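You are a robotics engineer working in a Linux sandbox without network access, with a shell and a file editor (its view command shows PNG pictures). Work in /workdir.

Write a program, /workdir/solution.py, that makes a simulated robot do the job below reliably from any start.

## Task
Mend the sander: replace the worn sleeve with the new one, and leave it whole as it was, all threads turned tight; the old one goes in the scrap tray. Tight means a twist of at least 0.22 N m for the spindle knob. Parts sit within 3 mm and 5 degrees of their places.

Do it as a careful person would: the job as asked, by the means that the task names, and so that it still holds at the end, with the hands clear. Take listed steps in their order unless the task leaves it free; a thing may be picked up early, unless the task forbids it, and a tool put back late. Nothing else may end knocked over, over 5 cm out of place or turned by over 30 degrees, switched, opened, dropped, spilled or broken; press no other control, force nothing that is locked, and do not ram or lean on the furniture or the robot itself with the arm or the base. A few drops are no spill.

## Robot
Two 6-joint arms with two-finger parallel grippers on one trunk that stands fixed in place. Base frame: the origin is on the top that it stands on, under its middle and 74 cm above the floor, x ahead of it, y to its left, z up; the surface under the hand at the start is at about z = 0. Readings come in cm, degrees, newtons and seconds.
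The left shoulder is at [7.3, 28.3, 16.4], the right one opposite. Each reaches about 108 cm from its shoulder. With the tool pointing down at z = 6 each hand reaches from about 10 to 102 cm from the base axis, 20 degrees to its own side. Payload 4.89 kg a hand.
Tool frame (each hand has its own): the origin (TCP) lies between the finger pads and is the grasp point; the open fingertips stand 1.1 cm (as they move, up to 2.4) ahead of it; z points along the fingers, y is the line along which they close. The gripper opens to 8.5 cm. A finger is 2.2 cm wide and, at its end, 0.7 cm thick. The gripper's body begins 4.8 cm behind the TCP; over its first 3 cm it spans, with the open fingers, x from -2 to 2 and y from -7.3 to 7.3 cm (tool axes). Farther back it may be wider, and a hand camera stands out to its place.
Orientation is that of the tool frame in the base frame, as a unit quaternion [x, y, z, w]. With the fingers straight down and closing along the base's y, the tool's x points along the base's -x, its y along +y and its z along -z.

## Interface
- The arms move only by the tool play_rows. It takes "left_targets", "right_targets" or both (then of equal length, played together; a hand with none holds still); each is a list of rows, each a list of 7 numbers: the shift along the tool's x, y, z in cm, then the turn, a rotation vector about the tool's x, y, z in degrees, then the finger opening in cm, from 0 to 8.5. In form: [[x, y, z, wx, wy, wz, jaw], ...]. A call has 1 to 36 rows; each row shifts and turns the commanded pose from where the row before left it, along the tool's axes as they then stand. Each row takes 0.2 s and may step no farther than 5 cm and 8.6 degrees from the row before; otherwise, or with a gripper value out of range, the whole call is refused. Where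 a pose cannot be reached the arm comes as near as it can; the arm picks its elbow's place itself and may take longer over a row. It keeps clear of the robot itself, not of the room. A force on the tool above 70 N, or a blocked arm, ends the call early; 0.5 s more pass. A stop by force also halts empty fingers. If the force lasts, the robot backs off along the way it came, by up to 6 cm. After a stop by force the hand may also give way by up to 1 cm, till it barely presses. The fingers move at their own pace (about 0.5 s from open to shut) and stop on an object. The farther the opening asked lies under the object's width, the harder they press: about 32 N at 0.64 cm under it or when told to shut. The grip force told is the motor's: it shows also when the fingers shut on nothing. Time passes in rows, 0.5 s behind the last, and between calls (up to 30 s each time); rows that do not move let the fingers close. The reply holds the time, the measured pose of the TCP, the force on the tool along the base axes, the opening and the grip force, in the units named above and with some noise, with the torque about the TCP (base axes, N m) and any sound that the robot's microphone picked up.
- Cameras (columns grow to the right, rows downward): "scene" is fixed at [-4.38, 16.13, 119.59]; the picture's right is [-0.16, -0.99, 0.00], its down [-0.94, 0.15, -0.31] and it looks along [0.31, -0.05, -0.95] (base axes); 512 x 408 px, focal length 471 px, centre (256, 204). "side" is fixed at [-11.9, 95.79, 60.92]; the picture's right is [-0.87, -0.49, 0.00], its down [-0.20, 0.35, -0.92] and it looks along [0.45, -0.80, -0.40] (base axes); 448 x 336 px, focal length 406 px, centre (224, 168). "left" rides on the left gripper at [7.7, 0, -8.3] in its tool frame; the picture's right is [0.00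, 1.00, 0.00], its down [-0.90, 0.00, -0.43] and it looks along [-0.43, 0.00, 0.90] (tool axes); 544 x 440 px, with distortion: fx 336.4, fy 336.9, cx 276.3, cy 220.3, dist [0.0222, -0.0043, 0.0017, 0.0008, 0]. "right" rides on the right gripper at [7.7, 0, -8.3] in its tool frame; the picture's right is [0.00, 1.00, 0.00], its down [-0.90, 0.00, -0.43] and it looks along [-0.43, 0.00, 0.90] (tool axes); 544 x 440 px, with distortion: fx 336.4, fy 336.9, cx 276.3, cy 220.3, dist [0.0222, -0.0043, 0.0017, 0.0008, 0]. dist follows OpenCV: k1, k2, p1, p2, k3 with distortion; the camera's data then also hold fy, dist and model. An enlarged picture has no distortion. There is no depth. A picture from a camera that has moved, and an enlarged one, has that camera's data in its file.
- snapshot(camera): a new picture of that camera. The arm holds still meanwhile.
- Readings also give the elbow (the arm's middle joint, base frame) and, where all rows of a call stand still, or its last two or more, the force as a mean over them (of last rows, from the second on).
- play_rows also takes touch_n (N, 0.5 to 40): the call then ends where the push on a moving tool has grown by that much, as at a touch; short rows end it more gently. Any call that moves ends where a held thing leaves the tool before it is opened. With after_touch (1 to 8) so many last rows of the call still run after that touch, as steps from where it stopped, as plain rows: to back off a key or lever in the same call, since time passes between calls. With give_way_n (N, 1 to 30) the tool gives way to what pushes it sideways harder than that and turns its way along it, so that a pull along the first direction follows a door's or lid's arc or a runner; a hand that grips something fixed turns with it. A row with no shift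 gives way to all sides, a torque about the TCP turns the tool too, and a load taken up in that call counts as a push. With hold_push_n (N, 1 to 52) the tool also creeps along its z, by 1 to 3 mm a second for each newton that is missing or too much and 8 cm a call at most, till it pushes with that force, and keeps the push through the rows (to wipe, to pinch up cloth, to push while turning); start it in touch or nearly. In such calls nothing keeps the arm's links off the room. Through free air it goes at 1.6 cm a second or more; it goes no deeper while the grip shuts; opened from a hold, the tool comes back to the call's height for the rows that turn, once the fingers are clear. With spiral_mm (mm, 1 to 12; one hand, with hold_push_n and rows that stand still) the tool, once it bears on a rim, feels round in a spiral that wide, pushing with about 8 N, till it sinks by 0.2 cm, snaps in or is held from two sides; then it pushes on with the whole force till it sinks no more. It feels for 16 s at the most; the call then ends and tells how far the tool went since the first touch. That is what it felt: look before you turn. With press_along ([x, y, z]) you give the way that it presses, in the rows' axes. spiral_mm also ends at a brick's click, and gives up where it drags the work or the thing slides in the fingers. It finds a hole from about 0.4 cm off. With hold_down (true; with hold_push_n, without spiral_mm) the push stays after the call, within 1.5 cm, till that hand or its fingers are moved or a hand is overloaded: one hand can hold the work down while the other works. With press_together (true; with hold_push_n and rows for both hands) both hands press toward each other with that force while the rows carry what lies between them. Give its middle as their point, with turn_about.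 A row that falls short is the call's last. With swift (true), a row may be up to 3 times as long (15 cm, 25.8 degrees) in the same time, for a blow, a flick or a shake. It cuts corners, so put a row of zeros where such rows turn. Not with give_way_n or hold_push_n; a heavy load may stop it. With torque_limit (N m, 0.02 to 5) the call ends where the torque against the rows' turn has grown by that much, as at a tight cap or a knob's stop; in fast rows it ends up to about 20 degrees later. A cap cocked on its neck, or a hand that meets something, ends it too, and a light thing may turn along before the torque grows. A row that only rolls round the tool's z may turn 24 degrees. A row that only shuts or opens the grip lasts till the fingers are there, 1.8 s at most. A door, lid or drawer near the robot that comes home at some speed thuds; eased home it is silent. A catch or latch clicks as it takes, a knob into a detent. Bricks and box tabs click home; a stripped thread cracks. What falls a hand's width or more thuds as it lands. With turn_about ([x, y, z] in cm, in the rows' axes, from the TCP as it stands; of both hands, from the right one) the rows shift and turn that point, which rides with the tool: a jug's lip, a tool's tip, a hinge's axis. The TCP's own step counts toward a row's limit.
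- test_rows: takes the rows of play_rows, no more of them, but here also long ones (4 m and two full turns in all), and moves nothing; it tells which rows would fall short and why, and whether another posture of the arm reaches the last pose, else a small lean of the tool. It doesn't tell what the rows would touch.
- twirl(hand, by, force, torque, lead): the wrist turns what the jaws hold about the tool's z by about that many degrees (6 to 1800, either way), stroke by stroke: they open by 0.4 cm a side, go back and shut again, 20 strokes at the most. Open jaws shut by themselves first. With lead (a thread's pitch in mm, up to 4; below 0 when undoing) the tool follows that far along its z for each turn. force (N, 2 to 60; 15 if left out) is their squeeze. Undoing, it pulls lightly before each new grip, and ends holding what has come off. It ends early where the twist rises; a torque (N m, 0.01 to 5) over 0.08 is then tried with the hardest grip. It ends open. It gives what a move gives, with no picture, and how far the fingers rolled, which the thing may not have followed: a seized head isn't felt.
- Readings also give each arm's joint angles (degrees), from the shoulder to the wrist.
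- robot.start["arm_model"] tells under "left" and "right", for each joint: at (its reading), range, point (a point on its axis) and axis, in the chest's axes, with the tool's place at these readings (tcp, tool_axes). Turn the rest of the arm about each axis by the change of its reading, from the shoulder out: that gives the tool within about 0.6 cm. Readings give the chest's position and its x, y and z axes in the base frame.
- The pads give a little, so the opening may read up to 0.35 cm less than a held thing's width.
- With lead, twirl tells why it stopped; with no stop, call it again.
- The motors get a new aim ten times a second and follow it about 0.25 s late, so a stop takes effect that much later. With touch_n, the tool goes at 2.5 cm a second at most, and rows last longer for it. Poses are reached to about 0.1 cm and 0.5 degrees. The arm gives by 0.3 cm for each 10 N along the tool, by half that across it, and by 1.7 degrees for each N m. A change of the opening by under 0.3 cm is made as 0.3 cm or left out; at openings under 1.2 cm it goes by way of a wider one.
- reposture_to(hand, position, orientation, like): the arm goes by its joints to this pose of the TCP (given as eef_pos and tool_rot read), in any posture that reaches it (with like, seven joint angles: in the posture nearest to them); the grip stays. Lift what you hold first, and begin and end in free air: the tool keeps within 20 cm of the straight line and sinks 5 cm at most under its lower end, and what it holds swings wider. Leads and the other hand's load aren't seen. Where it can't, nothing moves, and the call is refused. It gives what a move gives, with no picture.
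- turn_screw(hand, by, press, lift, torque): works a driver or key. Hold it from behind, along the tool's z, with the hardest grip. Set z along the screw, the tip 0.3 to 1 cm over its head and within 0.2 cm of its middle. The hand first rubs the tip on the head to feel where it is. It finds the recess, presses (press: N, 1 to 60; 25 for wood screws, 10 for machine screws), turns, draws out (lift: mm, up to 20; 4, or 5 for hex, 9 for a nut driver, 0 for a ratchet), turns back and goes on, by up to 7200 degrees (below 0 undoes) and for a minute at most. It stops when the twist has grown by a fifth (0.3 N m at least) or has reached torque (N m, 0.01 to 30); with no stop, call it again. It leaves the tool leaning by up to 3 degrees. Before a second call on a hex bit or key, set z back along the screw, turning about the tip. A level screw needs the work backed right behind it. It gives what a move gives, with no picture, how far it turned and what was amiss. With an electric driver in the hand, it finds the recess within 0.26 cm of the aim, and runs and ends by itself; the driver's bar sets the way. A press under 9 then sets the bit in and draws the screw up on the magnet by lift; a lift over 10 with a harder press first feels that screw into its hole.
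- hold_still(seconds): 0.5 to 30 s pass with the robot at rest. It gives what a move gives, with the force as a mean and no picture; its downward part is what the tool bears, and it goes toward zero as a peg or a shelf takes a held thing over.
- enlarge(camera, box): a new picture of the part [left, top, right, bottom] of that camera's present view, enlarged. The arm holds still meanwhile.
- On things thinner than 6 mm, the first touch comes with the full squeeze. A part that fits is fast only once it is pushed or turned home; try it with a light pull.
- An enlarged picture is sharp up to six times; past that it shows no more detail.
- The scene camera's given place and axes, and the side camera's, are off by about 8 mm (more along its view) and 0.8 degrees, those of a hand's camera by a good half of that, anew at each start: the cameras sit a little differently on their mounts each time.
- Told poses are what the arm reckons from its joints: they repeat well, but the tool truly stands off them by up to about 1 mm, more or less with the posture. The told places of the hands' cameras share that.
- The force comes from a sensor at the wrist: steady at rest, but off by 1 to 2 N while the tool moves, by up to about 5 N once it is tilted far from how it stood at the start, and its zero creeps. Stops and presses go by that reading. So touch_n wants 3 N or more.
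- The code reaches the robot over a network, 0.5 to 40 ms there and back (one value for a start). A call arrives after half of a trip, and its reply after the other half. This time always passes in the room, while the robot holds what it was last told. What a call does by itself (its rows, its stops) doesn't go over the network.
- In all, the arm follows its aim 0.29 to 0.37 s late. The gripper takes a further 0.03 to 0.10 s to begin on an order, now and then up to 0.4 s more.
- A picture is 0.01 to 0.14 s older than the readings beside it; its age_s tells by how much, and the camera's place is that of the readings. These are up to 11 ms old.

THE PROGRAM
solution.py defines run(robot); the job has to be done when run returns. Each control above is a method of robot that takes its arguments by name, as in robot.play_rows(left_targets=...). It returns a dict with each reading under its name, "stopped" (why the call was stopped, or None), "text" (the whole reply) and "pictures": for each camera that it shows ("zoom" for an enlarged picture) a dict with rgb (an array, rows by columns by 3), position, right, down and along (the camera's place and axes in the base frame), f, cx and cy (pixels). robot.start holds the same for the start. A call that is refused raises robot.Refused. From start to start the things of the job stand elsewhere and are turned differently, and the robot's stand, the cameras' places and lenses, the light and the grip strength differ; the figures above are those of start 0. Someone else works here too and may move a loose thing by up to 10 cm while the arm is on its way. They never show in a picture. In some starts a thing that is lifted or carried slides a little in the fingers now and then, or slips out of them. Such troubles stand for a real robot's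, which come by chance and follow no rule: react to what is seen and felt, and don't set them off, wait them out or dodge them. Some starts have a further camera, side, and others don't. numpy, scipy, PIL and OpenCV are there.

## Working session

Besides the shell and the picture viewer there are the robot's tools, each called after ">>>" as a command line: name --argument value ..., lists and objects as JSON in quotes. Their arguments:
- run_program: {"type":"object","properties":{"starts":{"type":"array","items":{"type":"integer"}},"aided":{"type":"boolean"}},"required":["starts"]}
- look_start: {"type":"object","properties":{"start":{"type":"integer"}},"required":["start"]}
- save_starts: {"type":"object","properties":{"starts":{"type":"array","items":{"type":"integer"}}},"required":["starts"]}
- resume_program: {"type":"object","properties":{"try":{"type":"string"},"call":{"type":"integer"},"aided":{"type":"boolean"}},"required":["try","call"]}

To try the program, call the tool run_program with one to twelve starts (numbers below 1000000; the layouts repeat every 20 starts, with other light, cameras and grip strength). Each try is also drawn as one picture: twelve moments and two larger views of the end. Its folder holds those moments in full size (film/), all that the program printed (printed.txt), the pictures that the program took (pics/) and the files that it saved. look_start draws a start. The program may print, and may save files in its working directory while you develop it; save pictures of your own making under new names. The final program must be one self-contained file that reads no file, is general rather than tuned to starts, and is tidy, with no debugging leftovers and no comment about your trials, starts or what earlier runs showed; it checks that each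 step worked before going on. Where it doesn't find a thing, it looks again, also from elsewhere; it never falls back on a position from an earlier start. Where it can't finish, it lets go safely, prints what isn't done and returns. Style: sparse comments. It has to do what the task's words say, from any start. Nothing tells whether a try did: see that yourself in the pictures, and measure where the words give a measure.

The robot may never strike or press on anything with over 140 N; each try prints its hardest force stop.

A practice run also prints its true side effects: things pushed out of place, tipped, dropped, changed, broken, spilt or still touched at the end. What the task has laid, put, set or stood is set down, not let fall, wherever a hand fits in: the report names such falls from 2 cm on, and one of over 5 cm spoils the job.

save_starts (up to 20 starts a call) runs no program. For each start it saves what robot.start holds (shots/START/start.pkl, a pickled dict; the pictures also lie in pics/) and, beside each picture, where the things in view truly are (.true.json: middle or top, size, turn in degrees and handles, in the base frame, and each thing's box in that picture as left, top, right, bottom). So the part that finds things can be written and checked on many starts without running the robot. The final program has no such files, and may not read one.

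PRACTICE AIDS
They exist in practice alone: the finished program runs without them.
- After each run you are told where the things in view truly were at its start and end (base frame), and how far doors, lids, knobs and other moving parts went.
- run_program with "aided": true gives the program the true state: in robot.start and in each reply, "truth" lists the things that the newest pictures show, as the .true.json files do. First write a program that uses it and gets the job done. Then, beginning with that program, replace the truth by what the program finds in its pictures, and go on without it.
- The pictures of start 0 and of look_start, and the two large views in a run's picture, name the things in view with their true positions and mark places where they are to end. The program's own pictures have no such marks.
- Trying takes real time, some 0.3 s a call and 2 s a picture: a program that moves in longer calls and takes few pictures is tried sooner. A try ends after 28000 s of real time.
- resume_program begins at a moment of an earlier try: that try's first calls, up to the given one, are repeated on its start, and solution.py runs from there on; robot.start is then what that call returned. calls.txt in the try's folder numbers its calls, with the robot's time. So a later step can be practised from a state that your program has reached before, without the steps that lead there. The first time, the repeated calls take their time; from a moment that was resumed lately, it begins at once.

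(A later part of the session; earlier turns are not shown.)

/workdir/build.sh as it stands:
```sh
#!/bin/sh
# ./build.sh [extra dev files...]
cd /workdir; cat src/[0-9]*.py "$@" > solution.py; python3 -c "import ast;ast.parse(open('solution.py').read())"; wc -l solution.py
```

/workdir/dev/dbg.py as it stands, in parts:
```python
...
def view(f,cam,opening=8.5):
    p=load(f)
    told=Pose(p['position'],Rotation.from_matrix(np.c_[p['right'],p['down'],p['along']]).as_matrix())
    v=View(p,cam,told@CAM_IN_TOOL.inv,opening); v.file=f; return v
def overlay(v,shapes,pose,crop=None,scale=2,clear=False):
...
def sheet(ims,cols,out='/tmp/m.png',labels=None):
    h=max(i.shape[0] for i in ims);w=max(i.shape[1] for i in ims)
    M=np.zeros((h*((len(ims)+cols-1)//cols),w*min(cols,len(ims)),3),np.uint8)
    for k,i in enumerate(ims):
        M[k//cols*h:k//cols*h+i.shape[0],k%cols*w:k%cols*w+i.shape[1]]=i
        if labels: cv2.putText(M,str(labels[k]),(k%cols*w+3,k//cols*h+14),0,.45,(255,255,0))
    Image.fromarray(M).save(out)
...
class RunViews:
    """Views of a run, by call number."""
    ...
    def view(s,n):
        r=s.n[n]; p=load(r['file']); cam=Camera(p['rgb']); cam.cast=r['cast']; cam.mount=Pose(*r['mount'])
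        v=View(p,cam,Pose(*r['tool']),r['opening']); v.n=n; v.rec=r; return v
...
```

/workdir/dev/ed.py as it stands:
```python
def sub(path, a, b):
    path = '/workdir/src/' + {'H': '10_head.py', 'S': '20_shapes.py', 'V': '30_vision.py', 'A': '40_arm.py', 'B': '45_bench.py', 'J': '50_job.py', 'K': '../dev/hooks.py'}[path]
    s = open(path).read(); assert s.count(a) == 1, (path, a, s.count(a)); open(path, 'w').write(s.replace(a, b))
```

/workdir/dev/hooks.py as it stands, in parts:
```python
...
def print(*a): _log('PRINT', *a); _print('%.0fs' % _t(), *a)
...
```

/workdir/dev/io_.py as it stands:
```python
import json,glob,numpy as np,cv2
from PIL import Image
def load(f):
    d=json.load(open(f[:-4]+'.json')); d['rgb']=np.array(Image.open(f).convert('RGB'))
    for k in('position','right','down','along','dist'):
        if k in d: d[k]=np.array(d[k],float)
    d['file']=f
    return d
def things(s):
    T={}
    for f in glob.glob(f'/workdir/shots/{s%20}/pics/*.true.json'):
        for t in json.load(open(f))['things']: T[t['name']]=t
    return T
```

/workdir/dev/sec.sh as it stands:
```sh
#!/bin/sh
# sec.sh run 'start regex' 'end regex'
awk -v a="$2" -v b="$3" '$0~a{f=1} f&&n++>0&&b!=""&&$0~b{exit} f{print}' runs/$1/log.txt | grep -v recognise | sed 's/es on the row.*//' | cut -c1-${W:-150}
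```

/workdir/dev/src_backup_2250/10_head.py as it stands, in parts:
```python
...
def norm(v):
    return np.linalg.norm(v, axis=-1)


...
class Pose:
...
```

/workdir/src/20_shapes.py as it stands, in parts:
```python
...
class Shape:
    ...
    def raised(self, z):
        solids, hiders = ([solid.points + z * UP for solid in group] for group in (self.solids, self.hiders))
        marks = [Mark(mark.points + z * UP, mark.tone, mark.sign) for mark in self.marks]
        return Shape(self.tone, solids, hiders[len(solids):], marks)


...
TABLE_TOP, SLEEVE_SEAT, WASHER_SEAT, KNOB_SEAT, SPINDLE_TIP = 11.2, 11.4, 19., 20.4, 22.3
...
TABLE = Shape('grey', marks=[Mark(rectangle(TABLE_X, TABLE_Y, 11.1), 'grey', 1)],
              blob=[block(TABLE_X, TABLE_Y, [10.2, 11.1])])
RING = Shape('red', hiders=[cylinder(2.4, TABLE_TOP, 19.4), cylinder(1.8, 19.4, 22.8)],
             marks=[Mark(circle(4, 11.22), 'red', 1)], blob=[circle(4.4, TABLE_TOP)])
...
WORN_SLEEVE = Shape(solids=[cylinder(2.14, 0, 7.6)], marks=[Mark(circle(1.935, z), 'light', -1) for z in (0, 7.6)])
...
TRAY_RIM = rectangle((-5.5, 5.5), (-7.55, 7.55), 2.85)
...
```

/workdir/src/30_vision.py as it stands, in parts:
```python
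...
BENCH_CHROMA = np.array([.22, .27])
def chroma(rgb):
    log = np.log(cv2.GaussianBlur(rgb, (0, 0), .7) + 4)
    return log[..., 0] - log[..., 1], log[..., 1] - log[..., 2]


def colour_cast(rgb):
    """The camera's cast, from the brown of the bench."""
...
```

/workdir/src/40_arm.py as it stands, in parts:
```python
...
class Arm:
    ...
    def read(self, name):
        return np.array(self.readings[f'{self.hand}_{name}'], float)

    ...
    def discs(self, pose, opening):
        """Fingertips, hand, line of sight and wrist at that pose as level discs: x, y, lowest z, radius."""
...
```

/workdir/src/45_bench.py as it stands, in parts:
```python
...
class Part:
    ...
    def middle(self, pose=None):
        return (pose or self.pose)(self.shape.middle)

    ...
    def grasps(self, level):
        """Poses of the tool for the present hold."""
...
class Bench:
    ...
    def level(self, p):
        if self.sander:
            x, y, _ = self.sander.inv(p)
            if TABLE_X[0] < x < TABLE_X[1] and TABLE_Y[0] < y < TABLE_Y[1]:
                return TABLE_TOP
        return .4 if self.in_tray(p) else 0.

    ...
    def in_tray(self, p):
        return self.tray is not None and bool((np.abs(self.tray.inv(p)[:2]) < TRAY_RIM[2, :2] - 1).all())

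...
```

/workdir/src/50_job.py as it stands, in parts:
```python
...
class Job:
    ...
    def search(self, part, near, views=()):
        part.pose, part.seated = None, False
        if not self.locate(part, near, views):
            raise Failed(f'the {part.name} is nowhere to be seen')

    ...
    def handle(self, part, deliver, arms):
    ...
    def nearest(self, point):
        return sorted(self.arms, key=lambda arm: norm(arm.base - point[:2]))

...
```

```bash
cd /workdir && W=200 dev/sec.sh 026_start80 'study_sander left' '' | grep -v "   #.* n[0-9]"; W=170 dev/sec.sh 026_start71 'DROP worn' 'take . new' | grep -v "fit examine" | sed -n '1,75p' | cut -c1-150 | grep -v " n1  p"; cat > /tmp/t2.py <<'E'
exec(open('/workdir/dev/dbg.py').read())
R=RunViews('026_start80'); rs=[r for r in R.recs if r['hand']=='left' and 'file' in r]
f=[f for r in rs for f in r['fits']][0]; ims=[]; print(rs[0]['cast'])
for r in rs[:4]:
    v=R.view(r['n']); ims.append(cv2.resize(overlay(v,[TABLE,RING,WORN_SLEEVE.raised(SLEEVE_SEAT)],Pose(*f[3]),scale=1),None,fx=.75,fy=.75))
for r in rs[:3]:
    v=R.view(r['n']); ims.append(cv2.resize((255*np.dstack([v.tones['red'],v.tones['grey'],v.tones['bench']])).astype(np.uint8),None,fx=.75,fy=.75))
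ims.append(cv2.resize(load('/workdir/runs/026_start80/pics/000_left.png')['rgb'],None,fx=.75,fy=.75))
sheet(ims,4)
E
python3 /tmp/t2.py
```

```text
 234.6 > study_sander left
 255.6   fit study_sander sander v203 sup 0.33 [23.27  5.98  0.  ] y-0.9 t0.0 d [0.04 0.03 0.  ] mount [-0.07  0.12  0.47] [ 0.36 -0.11 -0.1 ]
 255.6   fit study_sander sander v203 sup 0.35 [23.27  5.98  0.  ] y-0.9 t0.0 d [ 0. -0.  0.] mount [-0.07  0.13  0.49] [ 0.4  -0.1  -0.16]
 270.4   fit study_sander sander v203 sup 0.31 [23.27  5.98  0.  ] y-0.9 t0.0 d [0.04 0.03 0.  ] mount [-0.09  0.1   0.47] [ 0.32 -0.04 -0.19]
 270.4   fit study_sander sander v203 sup 0.33 [23.27  5.98  0.  ] y-0.8 t0.0 d [-0. -0.  0.] mount [-0.1   0.1   0.47] [ 0.33 -0.02 -0.24]
 270.4 PRINT Not done: scrap the worn sleeve and what follows (the sander could not be measured).
 275.0 DROP worn sleeve at [25.09 18.24 20.06]
 275.0 PRINT worn sleeve: injected drop at [25. 18. 12.]; trying again
 277.4    #259 l n4  p[25.1, 18.24, 25.04] F[-0.2, 0.0, -0.5] M-0.020 op6.31 g0.1  
 277.4 > search worn sleeve [25.12 18.18 15.99] 
 277.4 > examine worn sleeve [25.12 18.18  4.2 ]
 279.3    #261 l n6  p[25.23, 19.22, 25.03] F[-0.5, -0.1, 0.3] M0.000 op6.31 g0.0  
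 283.5    #264 l n12  p[24.14, 18.26, 25.01] F[-0.1, 0.2, 0.0] M-0.010 op6.31 g0.0  
 283.5 < examine False
 287.0    #267 l n4  p[24.06, 18.25, 38.48] F[0.0, 0.2, -0.4] M0.000 op6.31 g0.1  
 287.8 > examine worn sleeve [27.15 23.28  3.41]
 291.5    #271 l n3  p[26.18, 23.17, 38.33] F[-0.3, 0.1, -0.2] M-0.010 op6.31 g0.0  
 292.9    #272 l n4  p[26.16, 23.01, 24.12] F[-0.1, 0.1, 0.2] M-0.010 op6.31 g0.0  
 298.2    #276 l n12  p[27.27, 22.28, 26.5] F[-0.3, 0.2, 0.0] M-0.020 op6.31 g0.1  
 298.2 < examine False
 298.2 > examine worn sleeve [25.15 16.48  3.41]
 301.9    #279 l n8  p[24.52, 15.83, 26.58] F[-0.1, 0.7, 0.1] M0.000 op6.31 g0.1  
 307.0    #283 l n12  p[25.83, 15.72, 24.07] F[-0.5, 0.4, -0.1] M-0.010 op6.31 g0.0  
 307.0 < examine True
 307.0    #285 cannot left hand would fall short: row 9 (row 9: the arm would meet the robot's body; short by 1.5 cm and 0.0 degrees; no clear posture
 307.0    #286 cannot left hand would fall short: row 9 (row 9: the arm would meet the robot's body; short by 1.5 cm and 0.0 degrees; no clear posture
 307.0    #287 cannot left hand would fall short: row 9 (row 9: the arm would meet the robot's body; short by 1.5 cm and 0.0 degrees; no clear posture
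 307.0    #288 cannot left hand would fall short: row 11 (row 11: the arm would meet the robot's body; short by 1.5 cm and 0.0 degrees; no clear postu
 307.0    #289 cannot left hand would fall short: row 9 (row 9: the arm would meet the robot's body; short by 2.8 cm and 0.0 degrees; no clear posture
 307.0    #290 cannot left hand would fall short: row 9 (row 9: the arm would meet the robot's body; short by 2.8 cm and 0.0 degrees; no clear posture
 307.0    #291 cannot left hand would fall short: row 10 (row 10: the arm would meet the robot's body; short by 2.8 cm and 0.0 degrees; no clear postu
 307.0    #292 cannot left hand would fall short: row 11 (row 11: the arm would meet the robot's body; short by 2.8 cm and 0.0 degrees; no clear postu
 307.0   roomiest left worn sleeve 36 map 7 yaw -94 pitch -18 twist -77 crowd 30.1
 307.0 > take left worn sleeve [27.21 21.38  3.28] y-93.9 t162.0 pitch -18
 316.6    #296 l n29  p[27.3, 22.85, 27.33] F[-0.4, -0.8, -0.5] M0.010 op6.31 g0.0  
 318.2    #297 l n5  p[27.32, 22.99, 8.04] F[-0.3, -0.4, 0.1] M0.020 op6.31 g0.1  
 318.2   fit confirm worn sleeve v298 sup 0.64 [27.09 17.36  2.36] y86.6 t88.1 d [ 0.15  0.01 -0.02] ERR [-0.09 -0.05 -0.11] tilt 90
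 321.2    #300 l n9 {'touch_n': 6} p[27.34, 21.9, 4.63] F[-0.1, -0.9, -0.7] M-0.010 op6.31 g0.0 
 322.4    #301 l n3 {'touch_n': 6} p[27.31, 21.51, 3.33] F[-0.1, -0.1, -0.6] M0.010 op6.31 g0.0  
 323.2   fit confirm worn sleeve v303 sup 0.57 [26.88 17.33  2.38] y86.4 t87.9 d [-0.21 -0.04  0.02] ERR [ 0.02 -0.08 -0.08] tilt 90
 328.9   fit inspect worn sleeve v305 sup 0.72 [26.94 17.33  2.61] y86.7 t90.0 d [0.05 0.01 0.23] ERR [-0.04 -0.07  0.11] tilt 90
 329.9    #306 l n2  p[27.3, 21.34, 5.27] F[-0.3, -0.7, -2.4] M0.000 op4.48 g12.4  
 329.9   fit inspect worn sleeve v307 sup 0.72 [26.88 17.32  4.58] y86.8 t90.1 d [-0.02 -0.01 -0.02] ERR [-0.11 -0.09  0.07] tilt 90
 329.9 > scrap left
 329.9   roomiest left worn sleeve 24 map 8 yaw 57 pitch -18 twist 76 crowd 24.9
 332.5    #310 l n8  p[27.31, 21.27, 27.34] F[0.0, -0.6, -2.7] M-0.020 op4.48 g12.5  
 337.7    #311 l n22  p[25.11, 21.2, 11.85] F[0.3, 0.4, -1.8] M0.030 op4.48 g12.2  
 338.5   fit inspect worn sleeve v313 sup 0.67 [27.35 24.31  8.27] y-122.9 t88.0 d [-0.02  0.02 -0.28] ERR [-0.01  0.02 -0.1 ] tilt 90
 338.5   fit scrap scrap v314 sup 0.07 [25.11 21.18  0.  ] y2.5 t0.6 d [-0.25  0.04 -0.  ] 
 338.5 > find_tray
 338.5   fit find_tray scrap v315 sup 0.13 [29.62 18.05 -0.  ] y58.4 t0.1 d [-0.09 -0.28 -0.  ] 
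 338.5   fit find_tray scrap v315 sup 0.12 [29.99 18.53 -0.  ] y73.1 t0.0 d [-0.03 -0.1  -0.  ] 
 338.5   fit find_tray scrap v315 sup 0.09 [29.17 18.31 -0.  ] y42.5 t0.0 d [-0.13 -0.25 -0.  ] 
 338.5   fit find_tray scrap v315 sup 0.08 [30.33 20.04 -0.  ] y133.0 t0.1 d [ 0.16 -0.08 -0.  ] 
 341.0    #318 l n4  p[22.03, 17.7, 13.11] F[-5.9, 21.2, 0.9] M0.300 op4.71 g19.0  
 343.6    #319 l n9  p[22.31, 17.37, 38.42] F[-0.1, 0.4, -2.5] M-0.010 op4.45 g12.3  
 347.0    #322 l n9  p[22.26, 17.28, 13.27] F[0.1, 0.2, -0.3] M0.000 op4.22 g7.1  
 350.6    #323 l n15  p[29.34, 17.94, 31.77] F[0.0, 0.0, -0.5] M0.000 op4.22 g6.9  
 351.8    #324 l n3  p[29.27, 18.02, 38.45] F[0.0, 0.1, -1.1] M0.000 op4.22 g6.3  
 351.8   fit find_tray scrap v325 sup 0.69 [23.5  15.6   0.01] y167.4 t0.2 d [-0.11  0.98  0.01] 
 351.8    #326 cannot left hand would fall short: row 8, 9 (row 8: the arm would meet the robot's body; short by 1.7 cm and 0.0 degrees; no clear post
 351.8    #327 cannot left hand would fall short: row 7, 8 (row 7: the arm would meet the robot's body; short by 1.8 cm and 0.0 degrees; no clear post
 351.8    #328 cannot left hand would fall short: row 6, 7 (row 6: the arm would meet the robot's body; short by 1.7 cm and 0.0 degrees; no clear post
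 351.8    #329 cannot left hand would fall short: row 7, 8 (row 7: the arm would meet the robot's body; short by 1.7 cm and 0.0 degrees; no clear post
 351.8    #330 cannot left hand would fall short: row 10 (row 10: the arm would meet the robot's body; short by 3.2 cm and 0.0 degrees; no clear postu
 351.8    #331 cannot left hand would fall short: row 9 (row 9: the arm would meet the robot's body; short by 3.3 cm and 0.0 degrees; no clear posture
 351.8    #332 cannot left hand would fall short: row 8 (row 8: the arm would meet the robot's body; short by 3.3 cm and 0.0 degrees; no clear posture
 351.8    #333 cannot left hand would fall short: row 9 (row 9: the arm would meet the robot's body; short by 3.3 cm and 0.0 degrees; no clear posture
 351.8   roomiest left worn sleeve 24 map 9 yaw -123 pitch -20 twist -92 crowd 27.8
 354.0    #336 l n3  p[29.26, 17.99, 31.95] F[-0.2, 0.3, -0.1] M0.010 op4.22 g6.8  
 361.8    #337 l n36  p[23.7, 15.78, 12.85] F[-0.2, 0.2, -0.8] M0.010 op4.22 g6.9  
[-0.099 -0.164]
```

View /tmp/m.png

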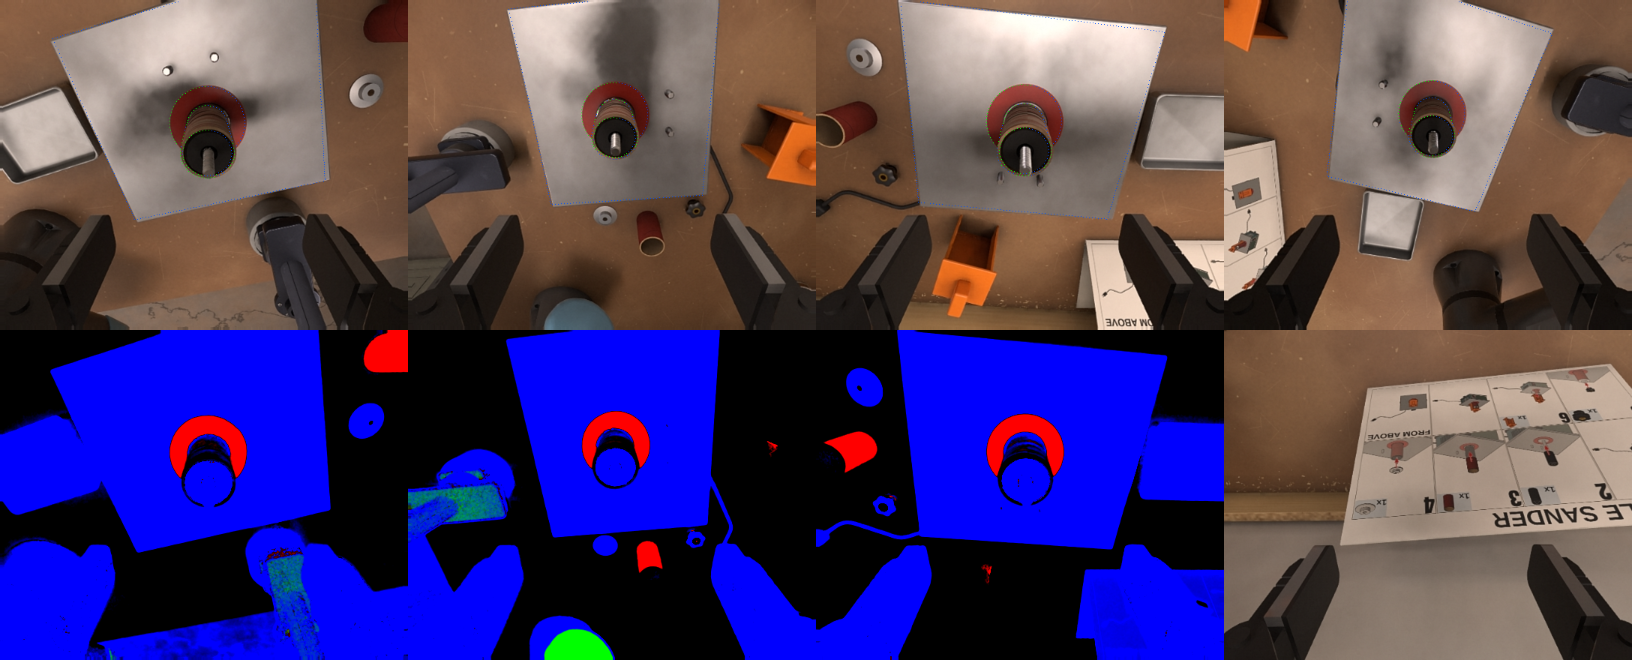

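```bash
cd /workdir && PYTHONPATH=dev python3 - <<'E'
from ed import sub
sub('V','''    """The camera's cast, from the brown of the bench."""''','''    """The camera's cast, from the bench: the most deeply coloured of the large surfaces."""''')
sub('V','''    cast = np.zeros(2)
    for paler, deeper, hue in ((.3, .7, .25), (.25, .4, .1), (.22, .3, .08)):
        depth, tint = (off - cast) @ [1, 1], (off - cast) @ [1, -1]
        brown = (depth > -paler) & (depth < deeper) & (np.abs(tint) < hue)
        if brown.mean() > .05:
            cast = np.median(off[brown], 0)
    return cast
''','''    cast = np.percentile(off[(off.sum(1) < .6) & (np.abs(off @ [1, -1]) < .25)], 88, axis=0)
    for _ in range(3):
        depth, tint = (off - cast) @ [1, 1], (off - cast) @ [1, -1]
        cast = np.median(off[(depth > -.2) & (depth < .3) & (np.abs(tint) < .1)], 0)
    return cast
''')
sub('J','''                grasps = part.grasps(self.bench.level(part.middle()))
''','''                grasps = [tool for tool in part.grasps(self.bench.level(part.middle()))
                          if not self.bench.astride_tray(arm.discs(tool, part.opened), part)]
''')
sub('B','''    def includes(self, p):''','''    def astride_tray(self, discs, part):
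        """Tells whether the tray's wall would come between a finger and the part."""
        return any(tip[2] < TRAY_RIM[0, 2] and self.in_tray(tip) != self.in_tray(part.middle()) for tip in discs[:2, :3])

    def includes(self, p):''')
sub('J','''    def steps(self):''','''    def scrap_worn_sleeve(self):
        try:
            self.handle(self.worn, self.scrap, self.nearest(self.bench.tray.p))
        except Failed:
            if self.active.held or not (self.worn.pose and self.bench.in_tray(self.worn.middle())):
                raise
            print('The worn sleeve fell into the tray and is left as it lies.')

    def steps(self):''')
sub('J',"lambda: self.handle(self.worn, self.scrap, self.nearest(self.bench.tray.p))","self.scrap_worn_sleeve")
E
cat > dev/t_cast.py <<'E'
exec(open('/workdir/dev/dbg.py').read())
# cast from the start picture against that from a picture over the sander
seen={}
for d in sorted(glob.glob('/workdir/runs/0[12]*_start*/')):
    s=int(re.search(r'start(\d+)/',d).group(1))
    for h in ('left','right'):
        fs=sorted(glob.glob(d+f'pics/*_{h}.png'),key=lambda f:int(f.split('/')[-1].split('_')[0]))
        if fs and (len(fs)>4 or (s,h) not in seen): seen[(s,h)]=fs
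rows=[]
for k,fs in sorted(seen.items()):
    rgb=load(fs[0])['rgb']; c=colour_cast(rgb); off=np.dstack(chroma(rgb[:264].astype(np.float32))).reshape(-1,2)-BENCH_CHROMA-c
    later=np.median([colour_cast(load(f)['rgb']) for f in fs[1:5]],0) if len(fs)>4 else c
    rows.append((k,c,later,(np.abs(off.sum(1))<.18).mean()))
M=np.array([r[1] for r in rows]); D=np.array([r[1]-r[2] for r in rows]); print(len(rows),M.min(0),M.max(0),'diff',D.mean(0),D.std(0))
for r in sorted(rows,key=lambda r:-norm(r[1]-r[2]))[:6]+sorted(rows,key=lambda r:r[3])[:5]: print(r[0],r[1].round(2),r[2].round(2),round(r[3],2))
print([ (r[0],r[1].round(2)) for r in rows if r[0] in ((73,'right'),(80,'left'))])
E
python3 dev/t_cast.py
```

```text
132 [-0.083 -0.092] [0.141 0.183] diff [0.005 0.017] [0.008 0.018]
(30, 'left') [-0.02 -0.05] [-0.03 -0.11] 0.59
(15, 'left') [0.06 0.04] [ 0.05 -0.02] 0.59
(71, 'left') [0.1  0.09] [0.08 0.03] 0.52
(11, 'left') [0.02 0.05] [ 0. -0.] 0.48
(73, 'right') [0.07 0.18] [0.04 0.14] 0.71
(90, 'left') [0.05 0.04] [ 0.03 -0.01] 0.61
(48, 'left') [ 0.03 -0.01] [ 0.04 -0.06] 0.41
(35, 'left') [ 0.02 -0.06] [ 0.02 -0.09] 0.43
(34, 'left') [-0.04 -0.08] [-0.04 -0.08] 0.43
(28, 'left') [0.01 0.04] [0.02 0.03] 0.44
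(51, 'left') [0.04 0.01] [ 0.04 -0.03] 0.47
[((73, 'right'), array([0.07, 0.18])), ((80, 'left'), array([0.11, 0.06]))]
```

```bash
cd /workdir && ./build.sh && cat > dev/lint.py <<'E'
import ast,re,collections
s=open('/workdir/solution.py').read(); t=ast.parse(s)
for i,l in enumerate(s.split('\n'),1):
    if len(l)>120: print('long',i,len(l))
words=collections.Counter(re.findall(r'\w+',s))
for n in ast.walk(t):
    names=[n.name] if isinstance(n,(ast.FunctionDef,ast.ClassDef)) else [n.id] if isinstance(n,ast.Name) and isinstance(n.ctx,ast.Store) else [n.attr] if isinstance(n,ast.Attribute) and isinstance(n.ctx,ast.Store) else []
    for x in names:
        if words[x]<2: print('once',x,n.lineno)
    if isinstance(n,ast.FunctionDef):
        st={m.id for m in ast.walk(n) if isinstance(m,ast.Name) and isinstance(m.ctx,ast.Store)}|{a.arg for a in n.args.args}
        ld={m.id for m in ast.walk(n) if isinstance(m,ast.Name) and isinstance(m.ctx,ast.Load)}
        if st-ld-{'_','self'}: print('unused',n.name,st-ld-{'_','self'})
E
python3 dev/lint.py; ./build.sh dev/hooks.py
```

```text
1511 solution.py
long 868 121
long 899 121
once run 1497
once __call__ 43
once __matmul__ 46
1585 solution.py
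```

>>> run_program --starts '[80,81,83,84,85,88,91,93,94,95,96,97]' --aided true

```text
start 80: the program ran to its end; ended at 512 s after 437 calls; force stops 0; side effects: none; picture: runs/027_start80/film.png
truly, at the start (base frame, cm): new sleeve middle [27.1, -17.9, 3.8], turned -77.0 degrees; collar washer middle [23.2, 6.0, 19.7], turned -90.0 degrees; spindle guard middle [25.9, 6.0, 19.0], turned -90.0 degrees; spindle knob middle [23.2, 6.0, 21.6], turned -90.0 degrees; worn sleeve middle [23.2, 6.0, 15.2], turned -90.0 degrees; scrap top [25.2, 31.0, 0.4], turned -87.0 degrees; leaflet middle [55.3, 41.1, 13.3], turned -85.0 degrees
truly, at the end (base frame, cm): new sleeve middle [23.2, 5.9, 15.2], turned -48.0 degrees; collar washer middle [23.3, 6.0, 19.7], turned -129.0 degrees; spindle guard middle [25.9, 6.1, 19.0], turned -91.0 degrees; spindle knob middle [23.2, 6.0, 21.6], turned -127.0 degrees; worn sleeve middle [25.2, 31.1, 4.2], turned -42.0 degrees; scrap top [25.2, 31.0, 0.4], turned -87.0 degrees; leaflet middle [55.3, 41.1, 13.3], turned -85.0 degrees
507s The sander is mended.

start 81: the program ran to its end; ended at 494 s after 441 calls; force stops 0; side effects: none; picture: runs/027_start81/film.png
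truly, at the start (base frame, cm): new sleeve middle [38.7, -21.4, 3.8], turned -102.0 degrees; collar washer middle [28.2, -4.0, 19.7], turned -90.0 degrees; spindle guard middle [30.9, -4.0, 19.0], turned -90.0 degrees; spindle knob middle [28.2, -4.0, 21.6], turned -90.0 degrees; worn sleeve middle [28.2, -4.0, 15.2], turned -90.0 degrees; scrap top [30.2, 21.0, 0.4], turned -87.0 degrees
truly, at the end (base frame, cm): new sleeve middle [28.2, -4.1, 15.2], turned -70.0 degrees; collar washer middle [28.2, -4.0, 19.7], turned -96.0 degrees; spindle guard middle [30.9, -4.0, 19.0], turned -91.0 degrees; spindle knob middle [28.2, -4.0, 21.6], turned 90.0 degrees; worn sleeve middle [30.0, 21.1, 4.2], turned -60.0 degrees; scrap top [30.2, 21.0, 0.4], turned -87.0 degrees; leaflet middle [52.4, 33.8, 13.3], turned -97.0 degrees
488s The sander is mended.

start 83: the program ran to its end; ended at 547 s after 488 calls; force stops 0; side effects: none; picture: runs/027_start83/film.png
truly, at the start (base frame, cm): new sleeve middle [40.6, -38.6, 3.8], turned -49.0 degrees; collar washer middle [33.2, -4.0, 19.7], turned -90.0 degrees; spindle guard middle [35.9, -4.0, 19.0], turned -90.0 degrees; spindle knob middle [33.2, -4.0, 21.6], turned -90.0 degrees; worn sleeve middle [33.2, -4.0, 15.2], turned -90.0 degrees; scrap top [35.2, 21.0, 0.4], turned -87.0 degrees; scrap tray middle [35.2, 21.0, 1.5], turned -87.0 degrees; leaflet middle [58.9, 36.4, 13.3], turned -84.0 degrees
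truly, at the end (base frame, cm): new sleeve middle [33.3, -4.0, 15.2], turned -16.0 degrees; collar washer middle [33.2, -4.0, 19.7], turned -55.0 degrees; spindle guard middle [36.0, -4.0, 19.0], turned -90.0 degrees; spindle knob middle [33.2, -4.0, 21.6], turned 68.0 degrees; worn sleeve middle [35.3, 21.0, 4.2], turned 30.0 degrees; scrap top [35.2, 21.0, 0.4], turned -87.0 degrees
304s new sleeve: it has moved; trying again
541s The sander is mended.

start 84: the program ran to its end; ended at 524 s after 445 calls; force stops 0; side effects: none; picture: runs/027_start84/film.png
truly, at the start (base frame, cm): new sleeve middle [42.9, -13.6, 3.8], turned 4.0 degrees; collar washer middle [33.2, 11.0, 19.7], turned -90.0 degrees; spindle guard middle [35.9, 11.0, 19.0], turned -90.0 degrees; spindle knob middle [33.2, 11.0, 21.6], turned -90.0 degrees; worn sleeve middle [33.2, 11.0, 15.2], turned -90.0 degrees; scrap top [35.2, 36.0, 0.4], turned -87.0 degrees; leaflet middle [64.4, 37.4, 13.3], turned -95.0 degrees
truly, at the end (base frame, cm): new sleeve middle [33.3, 11.0, 15.2], turned 31.0 degrees; collar washer middle [33.3, 11.0, 19.7], turned -95.0 degrees; spindle guard middle [36.0, 11.1, 19.0], turned -90.0 degrees; spindle knob middle [33.2, 11.0, 21.6], turned -176.0 degrees; worn sleeve middle [35.2, 36.0, 4.2], turned -45.0 degrees; scrap top [35.2, 36.0, 0.4], turned -87.0 degrees
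518s The sander is mended.

start 85: the program ran to its end; ended at 504 s after 449 calls; force stops 0; side effects: none; picture: runs/027_start85/film.png
truly, at the start (base frame, cm): new sleeve middle [38.8, -45.2, 3.8], turned -10.0 degrees; collar washer middle [28.2, -9.0, 19.7], turned -90.0 degrees; spindle guard middle [30.9, -9.0, 19.0], turned -90.0 degrees; spindle knob middle [28.2, -9.0, 21.6], turned -90.0 degrees; worn sleeve middle [28.2, -9.0, 15.2], turned -90.0 degrees; scrap top [30.2, 16.0, 0.4], turned -87.0 degrees
truly, at the end (base frame, cm): new sleeve middle [28.2, -9.0, 15.2], turned 49.0 degrees; collar washer middle [28.2, -9.0, 19.7], turned -40.0 degrees; spindle guard middle [30.9, -9.0, 19.0], turned -90.0 degrees; spindle knob middle [28.2, -9.0, 21.6], turned 63.0 degrees; worn sleeve middle [30.2, 16.0, 4.2], turned -27.0 degrees; scrap top [30.2, 16.0, 0.4], turned -87.0 degrees
498s The sander is mended.

start 88: the program ran to its end; ended at 551 s after 475 calls; force stops 0; side effects: none; picture: runs/027_start88/film.png
truly, at the start (base frame, cm): new sleeve middle [29.9, -18.4, 3.8], turned -45.0 degrees; collar washer middle [23.2, 1.0, 19.7], turned -90.0 degrees; spindle guard middle [25.9, 1.0, 19.0], turned -90.0 degrees; spindle knob middle [23.2, 1.0, 21.6], turned -90.0 degrees; worn sleeve middle [23.2, 1.0, 15.2], turned -90.0 degrees; scrap top [25.2, 26.0, 0.4], turned -87.0 degrees; leaflet middle [51.3, 30.4, 13.3], turned -80.0 degrees
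truly, at the end (base frame, cm): new sleeve middle [23.2, 1.0, 15.2], turned -11.0 degrees; collar washer middle [23.2, 1.0, 19.7], turned -17.0 degrees; spindle guard middle [25.9, 1.1, 19.0], turned -90.0 degrees; spindle knob middle [23.2, 1.0, 21.6], turned 69.0 degrees; worn sleeve middle [25.3, 26.0, 4.2], turned -46.0 degrees; leaflet middle [51.3, 30.4, 13.3], turned -80.0 degrees
66s guard: it slipped out of the fingers; trying again
546s The sander is mended.

start 91: the program ran to its end; ended at 526 s after 436 calls; force stops 0; side effects: none; picture: runs/027_start91/film.png
truly, at the start (base frame, cm): new sleeve middle [30.1, -21.1, 3.8], turned -37.0 degrees; collar washer middle [23.2, -4.0, 19.7], turned -90.0 degrees; spindle guard middle [25.9, -4.0, 19.0], turned -90.0 degrees; spindle knob middle [23.2, -4.0, 21.6], turned -90.0 degrees; worn sleeve middle [23.2, -4.0, 15.2], turned -90.0 degrees; scrap top [25.2, 21.0, 0.4], turned -87.0 degrees; leaflet middle [45.9, 28.2, 13.3], turned -92.0 degrees
truly, at the end (base frame, cm): new sleeve middle [23.3, -3.9, 15.2], turned -3.0 degrees; collar washer middle [23.2, -4.0, 19.7], turned -85.0 degrees; spindle guard middle [26.0, -3.9, 19.0], turned -90.0 degrees; spindle knob middle [23.2, -4.0, 21.6], turned -146.0 degrees; worn sleeve middle [25.3, 21.0, 4.2], turned -45.0 degrees; scrap top [25.2, 21.0, 0.4], turned -87.0 degrees; leaflet middle [45.9, 28.2, 13.3], turned -92.0 degrees
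520s The sander is mended.

start 93: the program ran to its end; ended at 517 s after 457 calls; force stops 0; side effects: none; picture: runs/027_start93/film.png
truly, at the start (base frame, cm): new sleeve middle [19.8, -20.7, 3.8], turned -130.0 degrees; collar washer middle [28.2, 6.0, 19.7], turned -90.0 degrees; spindle guard middle [30.9, 6.0, 19.0], turned -90.0 degrees; spindle knob middle [28.2, 6.0, 21.6], turned -90.0 degrees; worn sleeve middle [28.2, 6.0, 15.2], turned -90.0 degrees; scrap top [30.2, 31.0, 0.4], turned -87.0 degrees
truly, at the end (base frame, cm): new sleeve middle [28.2, 6.0, 15.2], turned -100.0 degrees; collar washer middle [28.2, 6.0, 19.7], turned -171.0 degrees; spindle guard middle [30.9, 6.0, 19.0], turned -91.0 degrees; spindle knob middle [28.2, 6.0, 21.6], turned 121.0 degrees; worn sleeve middle [30.2, 31.0, 4.2], turned -46.0 degrees; scrap top [30.2, 31.0, 0.4], turned -87.0 degrees; leaflet middle [54.7, 45.0, 13.3], turned -86.0 degrees
512s The sander is mended.

start 94: the program ran to its end; ended at 514 s after 446 calls; force stops 0; side effects: none; picture: runs/027_start94/film.png
truly, at the start (base frame, cm): new sleeve middle [19.2, -14.2, 3.8], turned 52.0 degrees; collar washer middle [33.2, -4.0, 19.7], turned -90.0 degrees; spindle guard middle [35.9, -4.0, 19.0], turned -90.0 degrees; spindle knob middle [33.2, -4.0, 21.6], turned -90.0 degrees; worn sleeve middle [33.2, -4.0, 15.2], turned -90.0 degrees; scrap top [35.2, 21.0, 0.4], turned -87.0 degrees
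truly, at the end (base frame, cm): new sleeve middle [33.2, -4.1, 15.2], turned 53.0 degrees; collar washer middle [33.2, -4.0, 19.7], turned -99.0 degrees; spindle guard middle [35.9, -4.0, 19.0], turned -90.0 degrees; spindle knob middle [33.2, -4.0, 21.6], turned 97.0 degrees; worn sleeve middle [35.2, 21.0, 4.2], turned 40.0 degrees; scrap top [35.2, 21.0, 0.4], turned -87.0 degrees; leaflet middle [54.0, 33.0, 13.3], turned -93.0 degrees
509s The sander is mended.

start 95: the program ran to its end; ended at 533 s after 451 calls; force stops 0; side effects: none; picture: runs/027_start95/film.png
truly, at the start (base frame, cm): new sleeve middle [27.2, -11.9, 3.8], turned 53.0 degrees; collar washer middle [23.2, 6.0, 19.7], turned -90.0 degrees; spindle guard middle [25.9, 6.0, 19.0], turned -90.0 degrees; spindle knob middle [23.2, 6.0, 21.6], turned -90.0 degrees; worn sleeve middle [23.2, 6.0, 15.2], turned -90.0 degrees; scrap top [25.2, 31.0, 0.4], turned -87.0 degrees; leaflet middle [44.1, 43.1, 13.3], turned -85.0 degrees
truly, at the end (base frame, cm): new sleeve middle [23.2, 6.0, 15.2], turned 71.0 degrees; collar washer middle [23.2, 5.9, 19.7], turned -100.0 degrees; spindle guard middle [25.9, 6.1, 19.0], turned -90.0 degrees; spindle knob middle [23.2, 6.0, 21.6], turned 74.0 degrees; worn sleeve middle [25.2, 31.0, 4.2], turned -71.0 degrees; scrap top [25.2, 31.0, 0.4], turned -87.0 degrees; leaflet middle [44.1, 43.1, 13.3], turned -85.0 degrees
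527s The sander is mended.

start 96: the program ran to its end; ended at 722 s after 652 calls; force stops 0; side effects: none; picture: runs/027_start96/film.png
truly, at the start (base frame, cm): new sleeve middle [33.7, -15.1, 3.8], turned 127.0 degrees; collar washer middle [28.2, 6.0, 19.7], turned -90.0 degrees; spindle guard middle [30.9, 6.0, 19.0], turned -90.0 degrees; spindle knob middle [28.2, 6.0, 21.6], turned -90.0 degrees; worn sleeve middle [28.2, 6.0, 15.2], turned -90.0 degrees; scrap top [30.2, 31.0, 0.4], turned -87.0 degrees
truly, at the end (base frame, cm): new sleeve middle [28.2, 6.0, 15.2], turned 154.0 degrees; collar washer middle [28.1, 6.0, 19.7], turned -3.0 degrees; spindle guard middle [30.9, 6.0, 19.0], turned -90.0 degrees; spindle knob middle [28.2, 6.0, 21.6], turned 144.0 degrees; worn sleeve middle [30.3, 31.0, 4.2], turned -52.0 degrees; leaflet middle [57.7, 44.9, 13.3], turned -76.0 degrees
494s guard: it slipped out of the fingers; trying again
620s guard: it slipped out of the fingers; trying again
716s The sander is mended.

start 97: the program ran to its end; ended at 516 s after 481 calls; force stops 0; side effects: none; picture: runs/027_start97/film.png
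truly, at the start (base frame, cm): new sleeve middle [29.3, -18.2, 3.8], turned 18.0 degrees; collar washer middle [28.2, 11.0, 19.7], turned -90.0 degrees; spindle guard middle [30.9, 11.0, 19.0], turned -90.0 degrees; spindle knob middle [28.2, 11.0, 21.6], turned -90.0 degrees; worn sleeve middle [28.2, 11.0, 15.2], turned -90.0 degrees; scrap top [30.2, 36.0, 0.4], turned -87.0 degrees
truly, at the end (base frame, cm): new sleeve middle [28.2, 11.0, 15.2], turned 51.0 degrees; collar washer middle [28.2, 11.0, 19.7], turned -90.0 degrees; spindle guard middle [30.9, 11.1, 19.0], turned -90.0 degrees; spindle knob middle [28.2, 11.0, 21.6], turned 103.0 degrees; worn sleeve middle [30.3, 36.1, 4.2], turned -30.0 degrees; scrap top [30.2, 36.0, 0.4], turned -87.0 degrees; leaflet middle [55.3, 45.3, 13.3], turned -106.0 degrees
511s The sander is mended.
```

```bash
cd /workdir && ls && ls src dev && cat build.sh && wc -l src/*
```

```text
build.sh
dev
mont.py
pics
runs
shots
solution.py
src
start0
tab.py
dev:
a1.py
a2.py
a3.py
dbg.py
e1.py
e2.py
e3.py
e4.py
e5.py
e6.py
e7.py
ed.py
geo.py
hooks.py
ins.py
io_.py
lib0.py
lib1.py
lint.py
lost.py
maps.py
moved.py
quiet.txt
sec.sh
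src_backup_1947
src_backup_2034
src_backup_2250
t_cast.py
t_edges.py
t_exam.py
t_exam2.py
t_find.py
t_knob.py
t_map.py
t_rank.py
x_drop.py
x_skew.py
x_slip.py

src:
10_head.py
20_shapes.py
30_vision.py
40_arm.py
45_bench.py
50_job.py
#!/bin/sh
# ./build.sh [extra dev files...]
cd /workdir; cat src/[0-9]*.py "$@" > solution.py; python3 -c "import ast;ast.parse(open('solution.py').read())"; wc -l solution.py
   69 src/10_head.py
   96 src/20_shapes.py
  303 src/30_vision.py
  182 src/40_arm.py
  224 src/45_bench.py
  637 src/50_job.py
 1511 total
```

```bash
cd /workdir && cat src/10_head* src/20_shapes*
```

```text
"""Replace the sleeve of a spindle sander. Lengths are in cm, angles in degrees."""
import contextlib
import copy
import itertools
from collections import namedtuple

import cv2
import numpy as np
from scipy.spatial import ConvexHull
from scipy.spatial.transform import Rotation

UP = np.array([0., 0., 1.])


def rot(axis, angle):
    return Rotation.from_euler(axis, angle, degrees=True).as_matrix()


def turned(vector):
    return Rotation.from_rotvec(vector).as_matrix()


def wrap(angle):
    return (angle + 180) % 360 - 180


def norm(v):
    return np.linalg.norm(v, axis=-1)


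def at(xy, z):
    return np.array([xy[0], xy[1], z], float)


def ramp(x, low, high):
    return np.clip((x - low) / (high - low), 0, 1)


class Pose:
    def __init__(self, p=(0, 0, 0), R=np.eye(3)):
        self.p, self.R = np.array(p, float), np.array(R, float)

    def __call__(self, points):
        return np.asarray(points, float) @ self.R.T + self.p

    def __matmul__(self, other):
        return Pose(self(other.p), self.R @ other.R)

    @property
    def inv(self):
        return Pose(-self.p @ self.R, self.R.T)

    @property
    def yaw(self):
        return np.degrees(np.arctan2(-self.R[0, 1], self.R[1, 1]))

    @property
    def pitch(self):
        return np.degrees(np.arctan2(self.R[2, 0], -self.R[2, 2]))

    @property
    def tilt(self):
        return np.degrees(np.arccos(np.clip(self.R[2, 2], -1, 1)))

    def moved(self, shift):
        return Pose(self.p + shift, self.R)

    def at_height(self, z):
        return Pose(at(self.p, z), self.R)


# ---------------------------------------------------------------- shapes

def block(xs, ys, zs):
    return np.array(list(itertools.product(xs, ys, zs)), float)


def circle(r, z, x=0., y=0., n=36):
    a = np.linspace(0, 2 * np.pi, n, endpoint=False)
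    return np.c_[x + r * np.cos(a), y + r * np.sin(a), np.full(n, z)]


def cylinder(r, low, high):
    return np.r_[circle(r, low), circle(r, high)]


def rectangle(xs, ys, z):
    return block(xs, ys, [z])[[0, 2, 3, 1]]


class Solid:
    """A convex piece of a part."""

    def __init__(self, points):
        self.points = points
        self.faces = np.unique(ConvexHull(points).equations.round(6), axis=0)

    def crossed(self, points, eye, behind, grazing):
        """Which sight lines pass through the piece, before the points or (behind) anywhere."""
        gap = points @ self.faces[:, :3].T + self.faces[:, 3] + (-.02 if grazing else .02)
        rate = (eye - points) @ self.faces[:, :3].T
        t = -gap / np.where(np.abs(rate) < 1e-9, 1e-9, rate)
        enter = np.where(rate < 0, t, -9 if behind else 0).max(1)
        return np.where(rate >= 0, t, 1).min(1) > np.maximum(enter, -9 if behind else 0)


class Mark:
    """A closed edge on a face, across which the tone rises inward (sign 1) or outward (-1)."""

    def __init__(self, points, tone='any', sign=1):
        self.points, self.tone, self.sign = points, tone, sign


class Shape:
    """solids show an outline in the tone, hiders only hide; blob less holes is where the tone shows."""

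    def __init__(self, tone='any', solids=(), hiders=(), marks=(), blob=None, holes=()):
        self.tone, self.marks, self.holes = tone, marks, holes
        self.solids = [Solid(points) for points in solids]
        self.hiders = self.solids + [Solid(points) for points in hiders]
        self.blob = solids if blob is None else blob
        self.points = np.concatenate([*solids, *hiders, *self.blob])
        self.middle = (self.points.min(0) + self.points.max(0)) / 2
        self.size = norm(np.ptp(self.points, axis=0))

    def touches(self, points, margin):
        return any((points @ solid.faces[:, :3].T + solid.faces[:, 3]).max(1).min() < margin for solid in self.hiders)

    def raised(self, z):
        solids, hiders = ([solid.points + z * UP for solid in group] for group in (self.solids, self.hiders))
        marks = [Mark(mark.points + z * UP, mark.tone, mark.sign) for mark in self.marks]
        return Shape(self.tone, solids, hiders[len(solids):], marks)


# The sander's frame: origin on the bench under the spindle, x toward the guard's pins.
TABLE_TOP, SLEEVE_SEAT, WASHER_SEAT, KNOB_SEAT, SPINDLE_TIP = 11.2, 11.4, 19., 20.4, 22.3
TABLE_X, TABLE_Y = (-9.95, 11.42), (-11.95, 11.95)
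TABLE = Shape('grey', marks=[Mark(rectangle(TABLE_X, TABLE_Y, 11.1), 'grey', 1)],
              blob=[block(TABLE_X, TABLE_Y, [10.2, 11.1])])
RING = Shape('red', hiders=[cylinder(2.4, TABLE_TOP, 19.4), cylinder(1.8, 19.4, 22.8)],
             marks=[Mark(circle(4, 11.22), 'red', 1)], blob=[circle(4.4, TABLE_TOP)])
GUARD_Y = (-3.585, 3.585)
GUARD = Shape('orange', [block((4, 7.8), GUARD_Y, (0, .8)), block((4, 4.37), GUARD_Y, (0, 12.9)),
                         block((.42, 4.37), (3.3, 3.585), (0, 12.9)), block((.42, 4.37), (-3.585, -3.3), (0, 12.9)),
                         block((-2.38, 4.37), GUARD_Y, (12.85, 13.15)), block((.15, 4.3), (-.88, .88), (13.15, 15.57))],
              marks=[Mark(circle(.457, .8, 6.25, y)) for y in (-2.2, 2.2)])
KNOB_INSERT = [Mark(circle(.661, 2.45), 'brass'), Mark(circle(.412, 2.45), 'light', -1)]
KNOB_TOP = Shape(hiders=[cylinder(1.6, 1.3, 2.35), cylinder(1, 0, 1.3)], marks=KNOB_INSERT)
LOBE_PAIR = np.array([[(r - bevel) * np.sin(a), (r - bevel) * np.cos(a), z]
                      for bevel, z in ((.25, 1.2), (0, 1.5), (0, 2.2), (.2, 2.33))
                      for r, angle in ((1.44, -30), (1.77, -7), (1.77, 7), (1.44, 30))
                      for a in np.radians([angle, angle + 180])])
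KNOB = Shape(solids=[*(LOBE_PAIR @ rot('z', angle) for angle in (0, 60, 120)), cylinder(1.04, 0, 1.2)],
             marks=[*KNOB_INSERT, Mark(circle(1.04, 0)), Mark(circle(.44, 0))])
SLEEVE_RIM = [Mark(circle(2.14, 7.6), 'light'), Mark(circle(1.935, 7.6), 'light', -1)]
NEW_SLEEVE = Shape('red', [cylinder(2.14, 0, 7.3)], [cylinder(2.2, 7.3, 7.58)], SLEEVE_RIM,
                   blob=[cylinder(2.14, 0, 7.6)], holes=[circle(2.14, 7.6), circle(2.14, 0)[::-1]])
WORN_SLEEVE = Shape(solids=[cylinder(2.14, 0, 7.6)], marks=[Mark(circle(1.935, z), 'light', -1) for z in (0, 7.6)])
WASHER_RIMS = [Mark(circle(r, z)) for r, z in ((2.31, 0), (2.31, .35), (1.19, .35), (1.208, 1.4))]
WASHER_BORE = [Mark(circle(.456, z), 'light', -1) for z in (0, 1.4)]
WASHER_TOP = Shape(hiders=[cylinder(1.17, .3, 1.4), cylinder(2.29, 0, .33)], marks=WASHER_RIMS + WASHER_BORE)
WASHER = Shape(solids=[cylinder(2.31, 0, .35), cylinder(1.2, .35, 1.4)], marks=WASHER_RIMS[2:] + WASHER_BORE)
TRAY_RIM = rectangle((-5.5, 5.5), (-7.55, 7.55), 2.85)
TRAY = Shape('grey', hiders=[block((-5.4, 5.4), (-7.4, 7.4), (0, .4))], marks=[Mark(TRAY_RIM, 'grey', 1)],
             blob=[TRAY_RIM])
```

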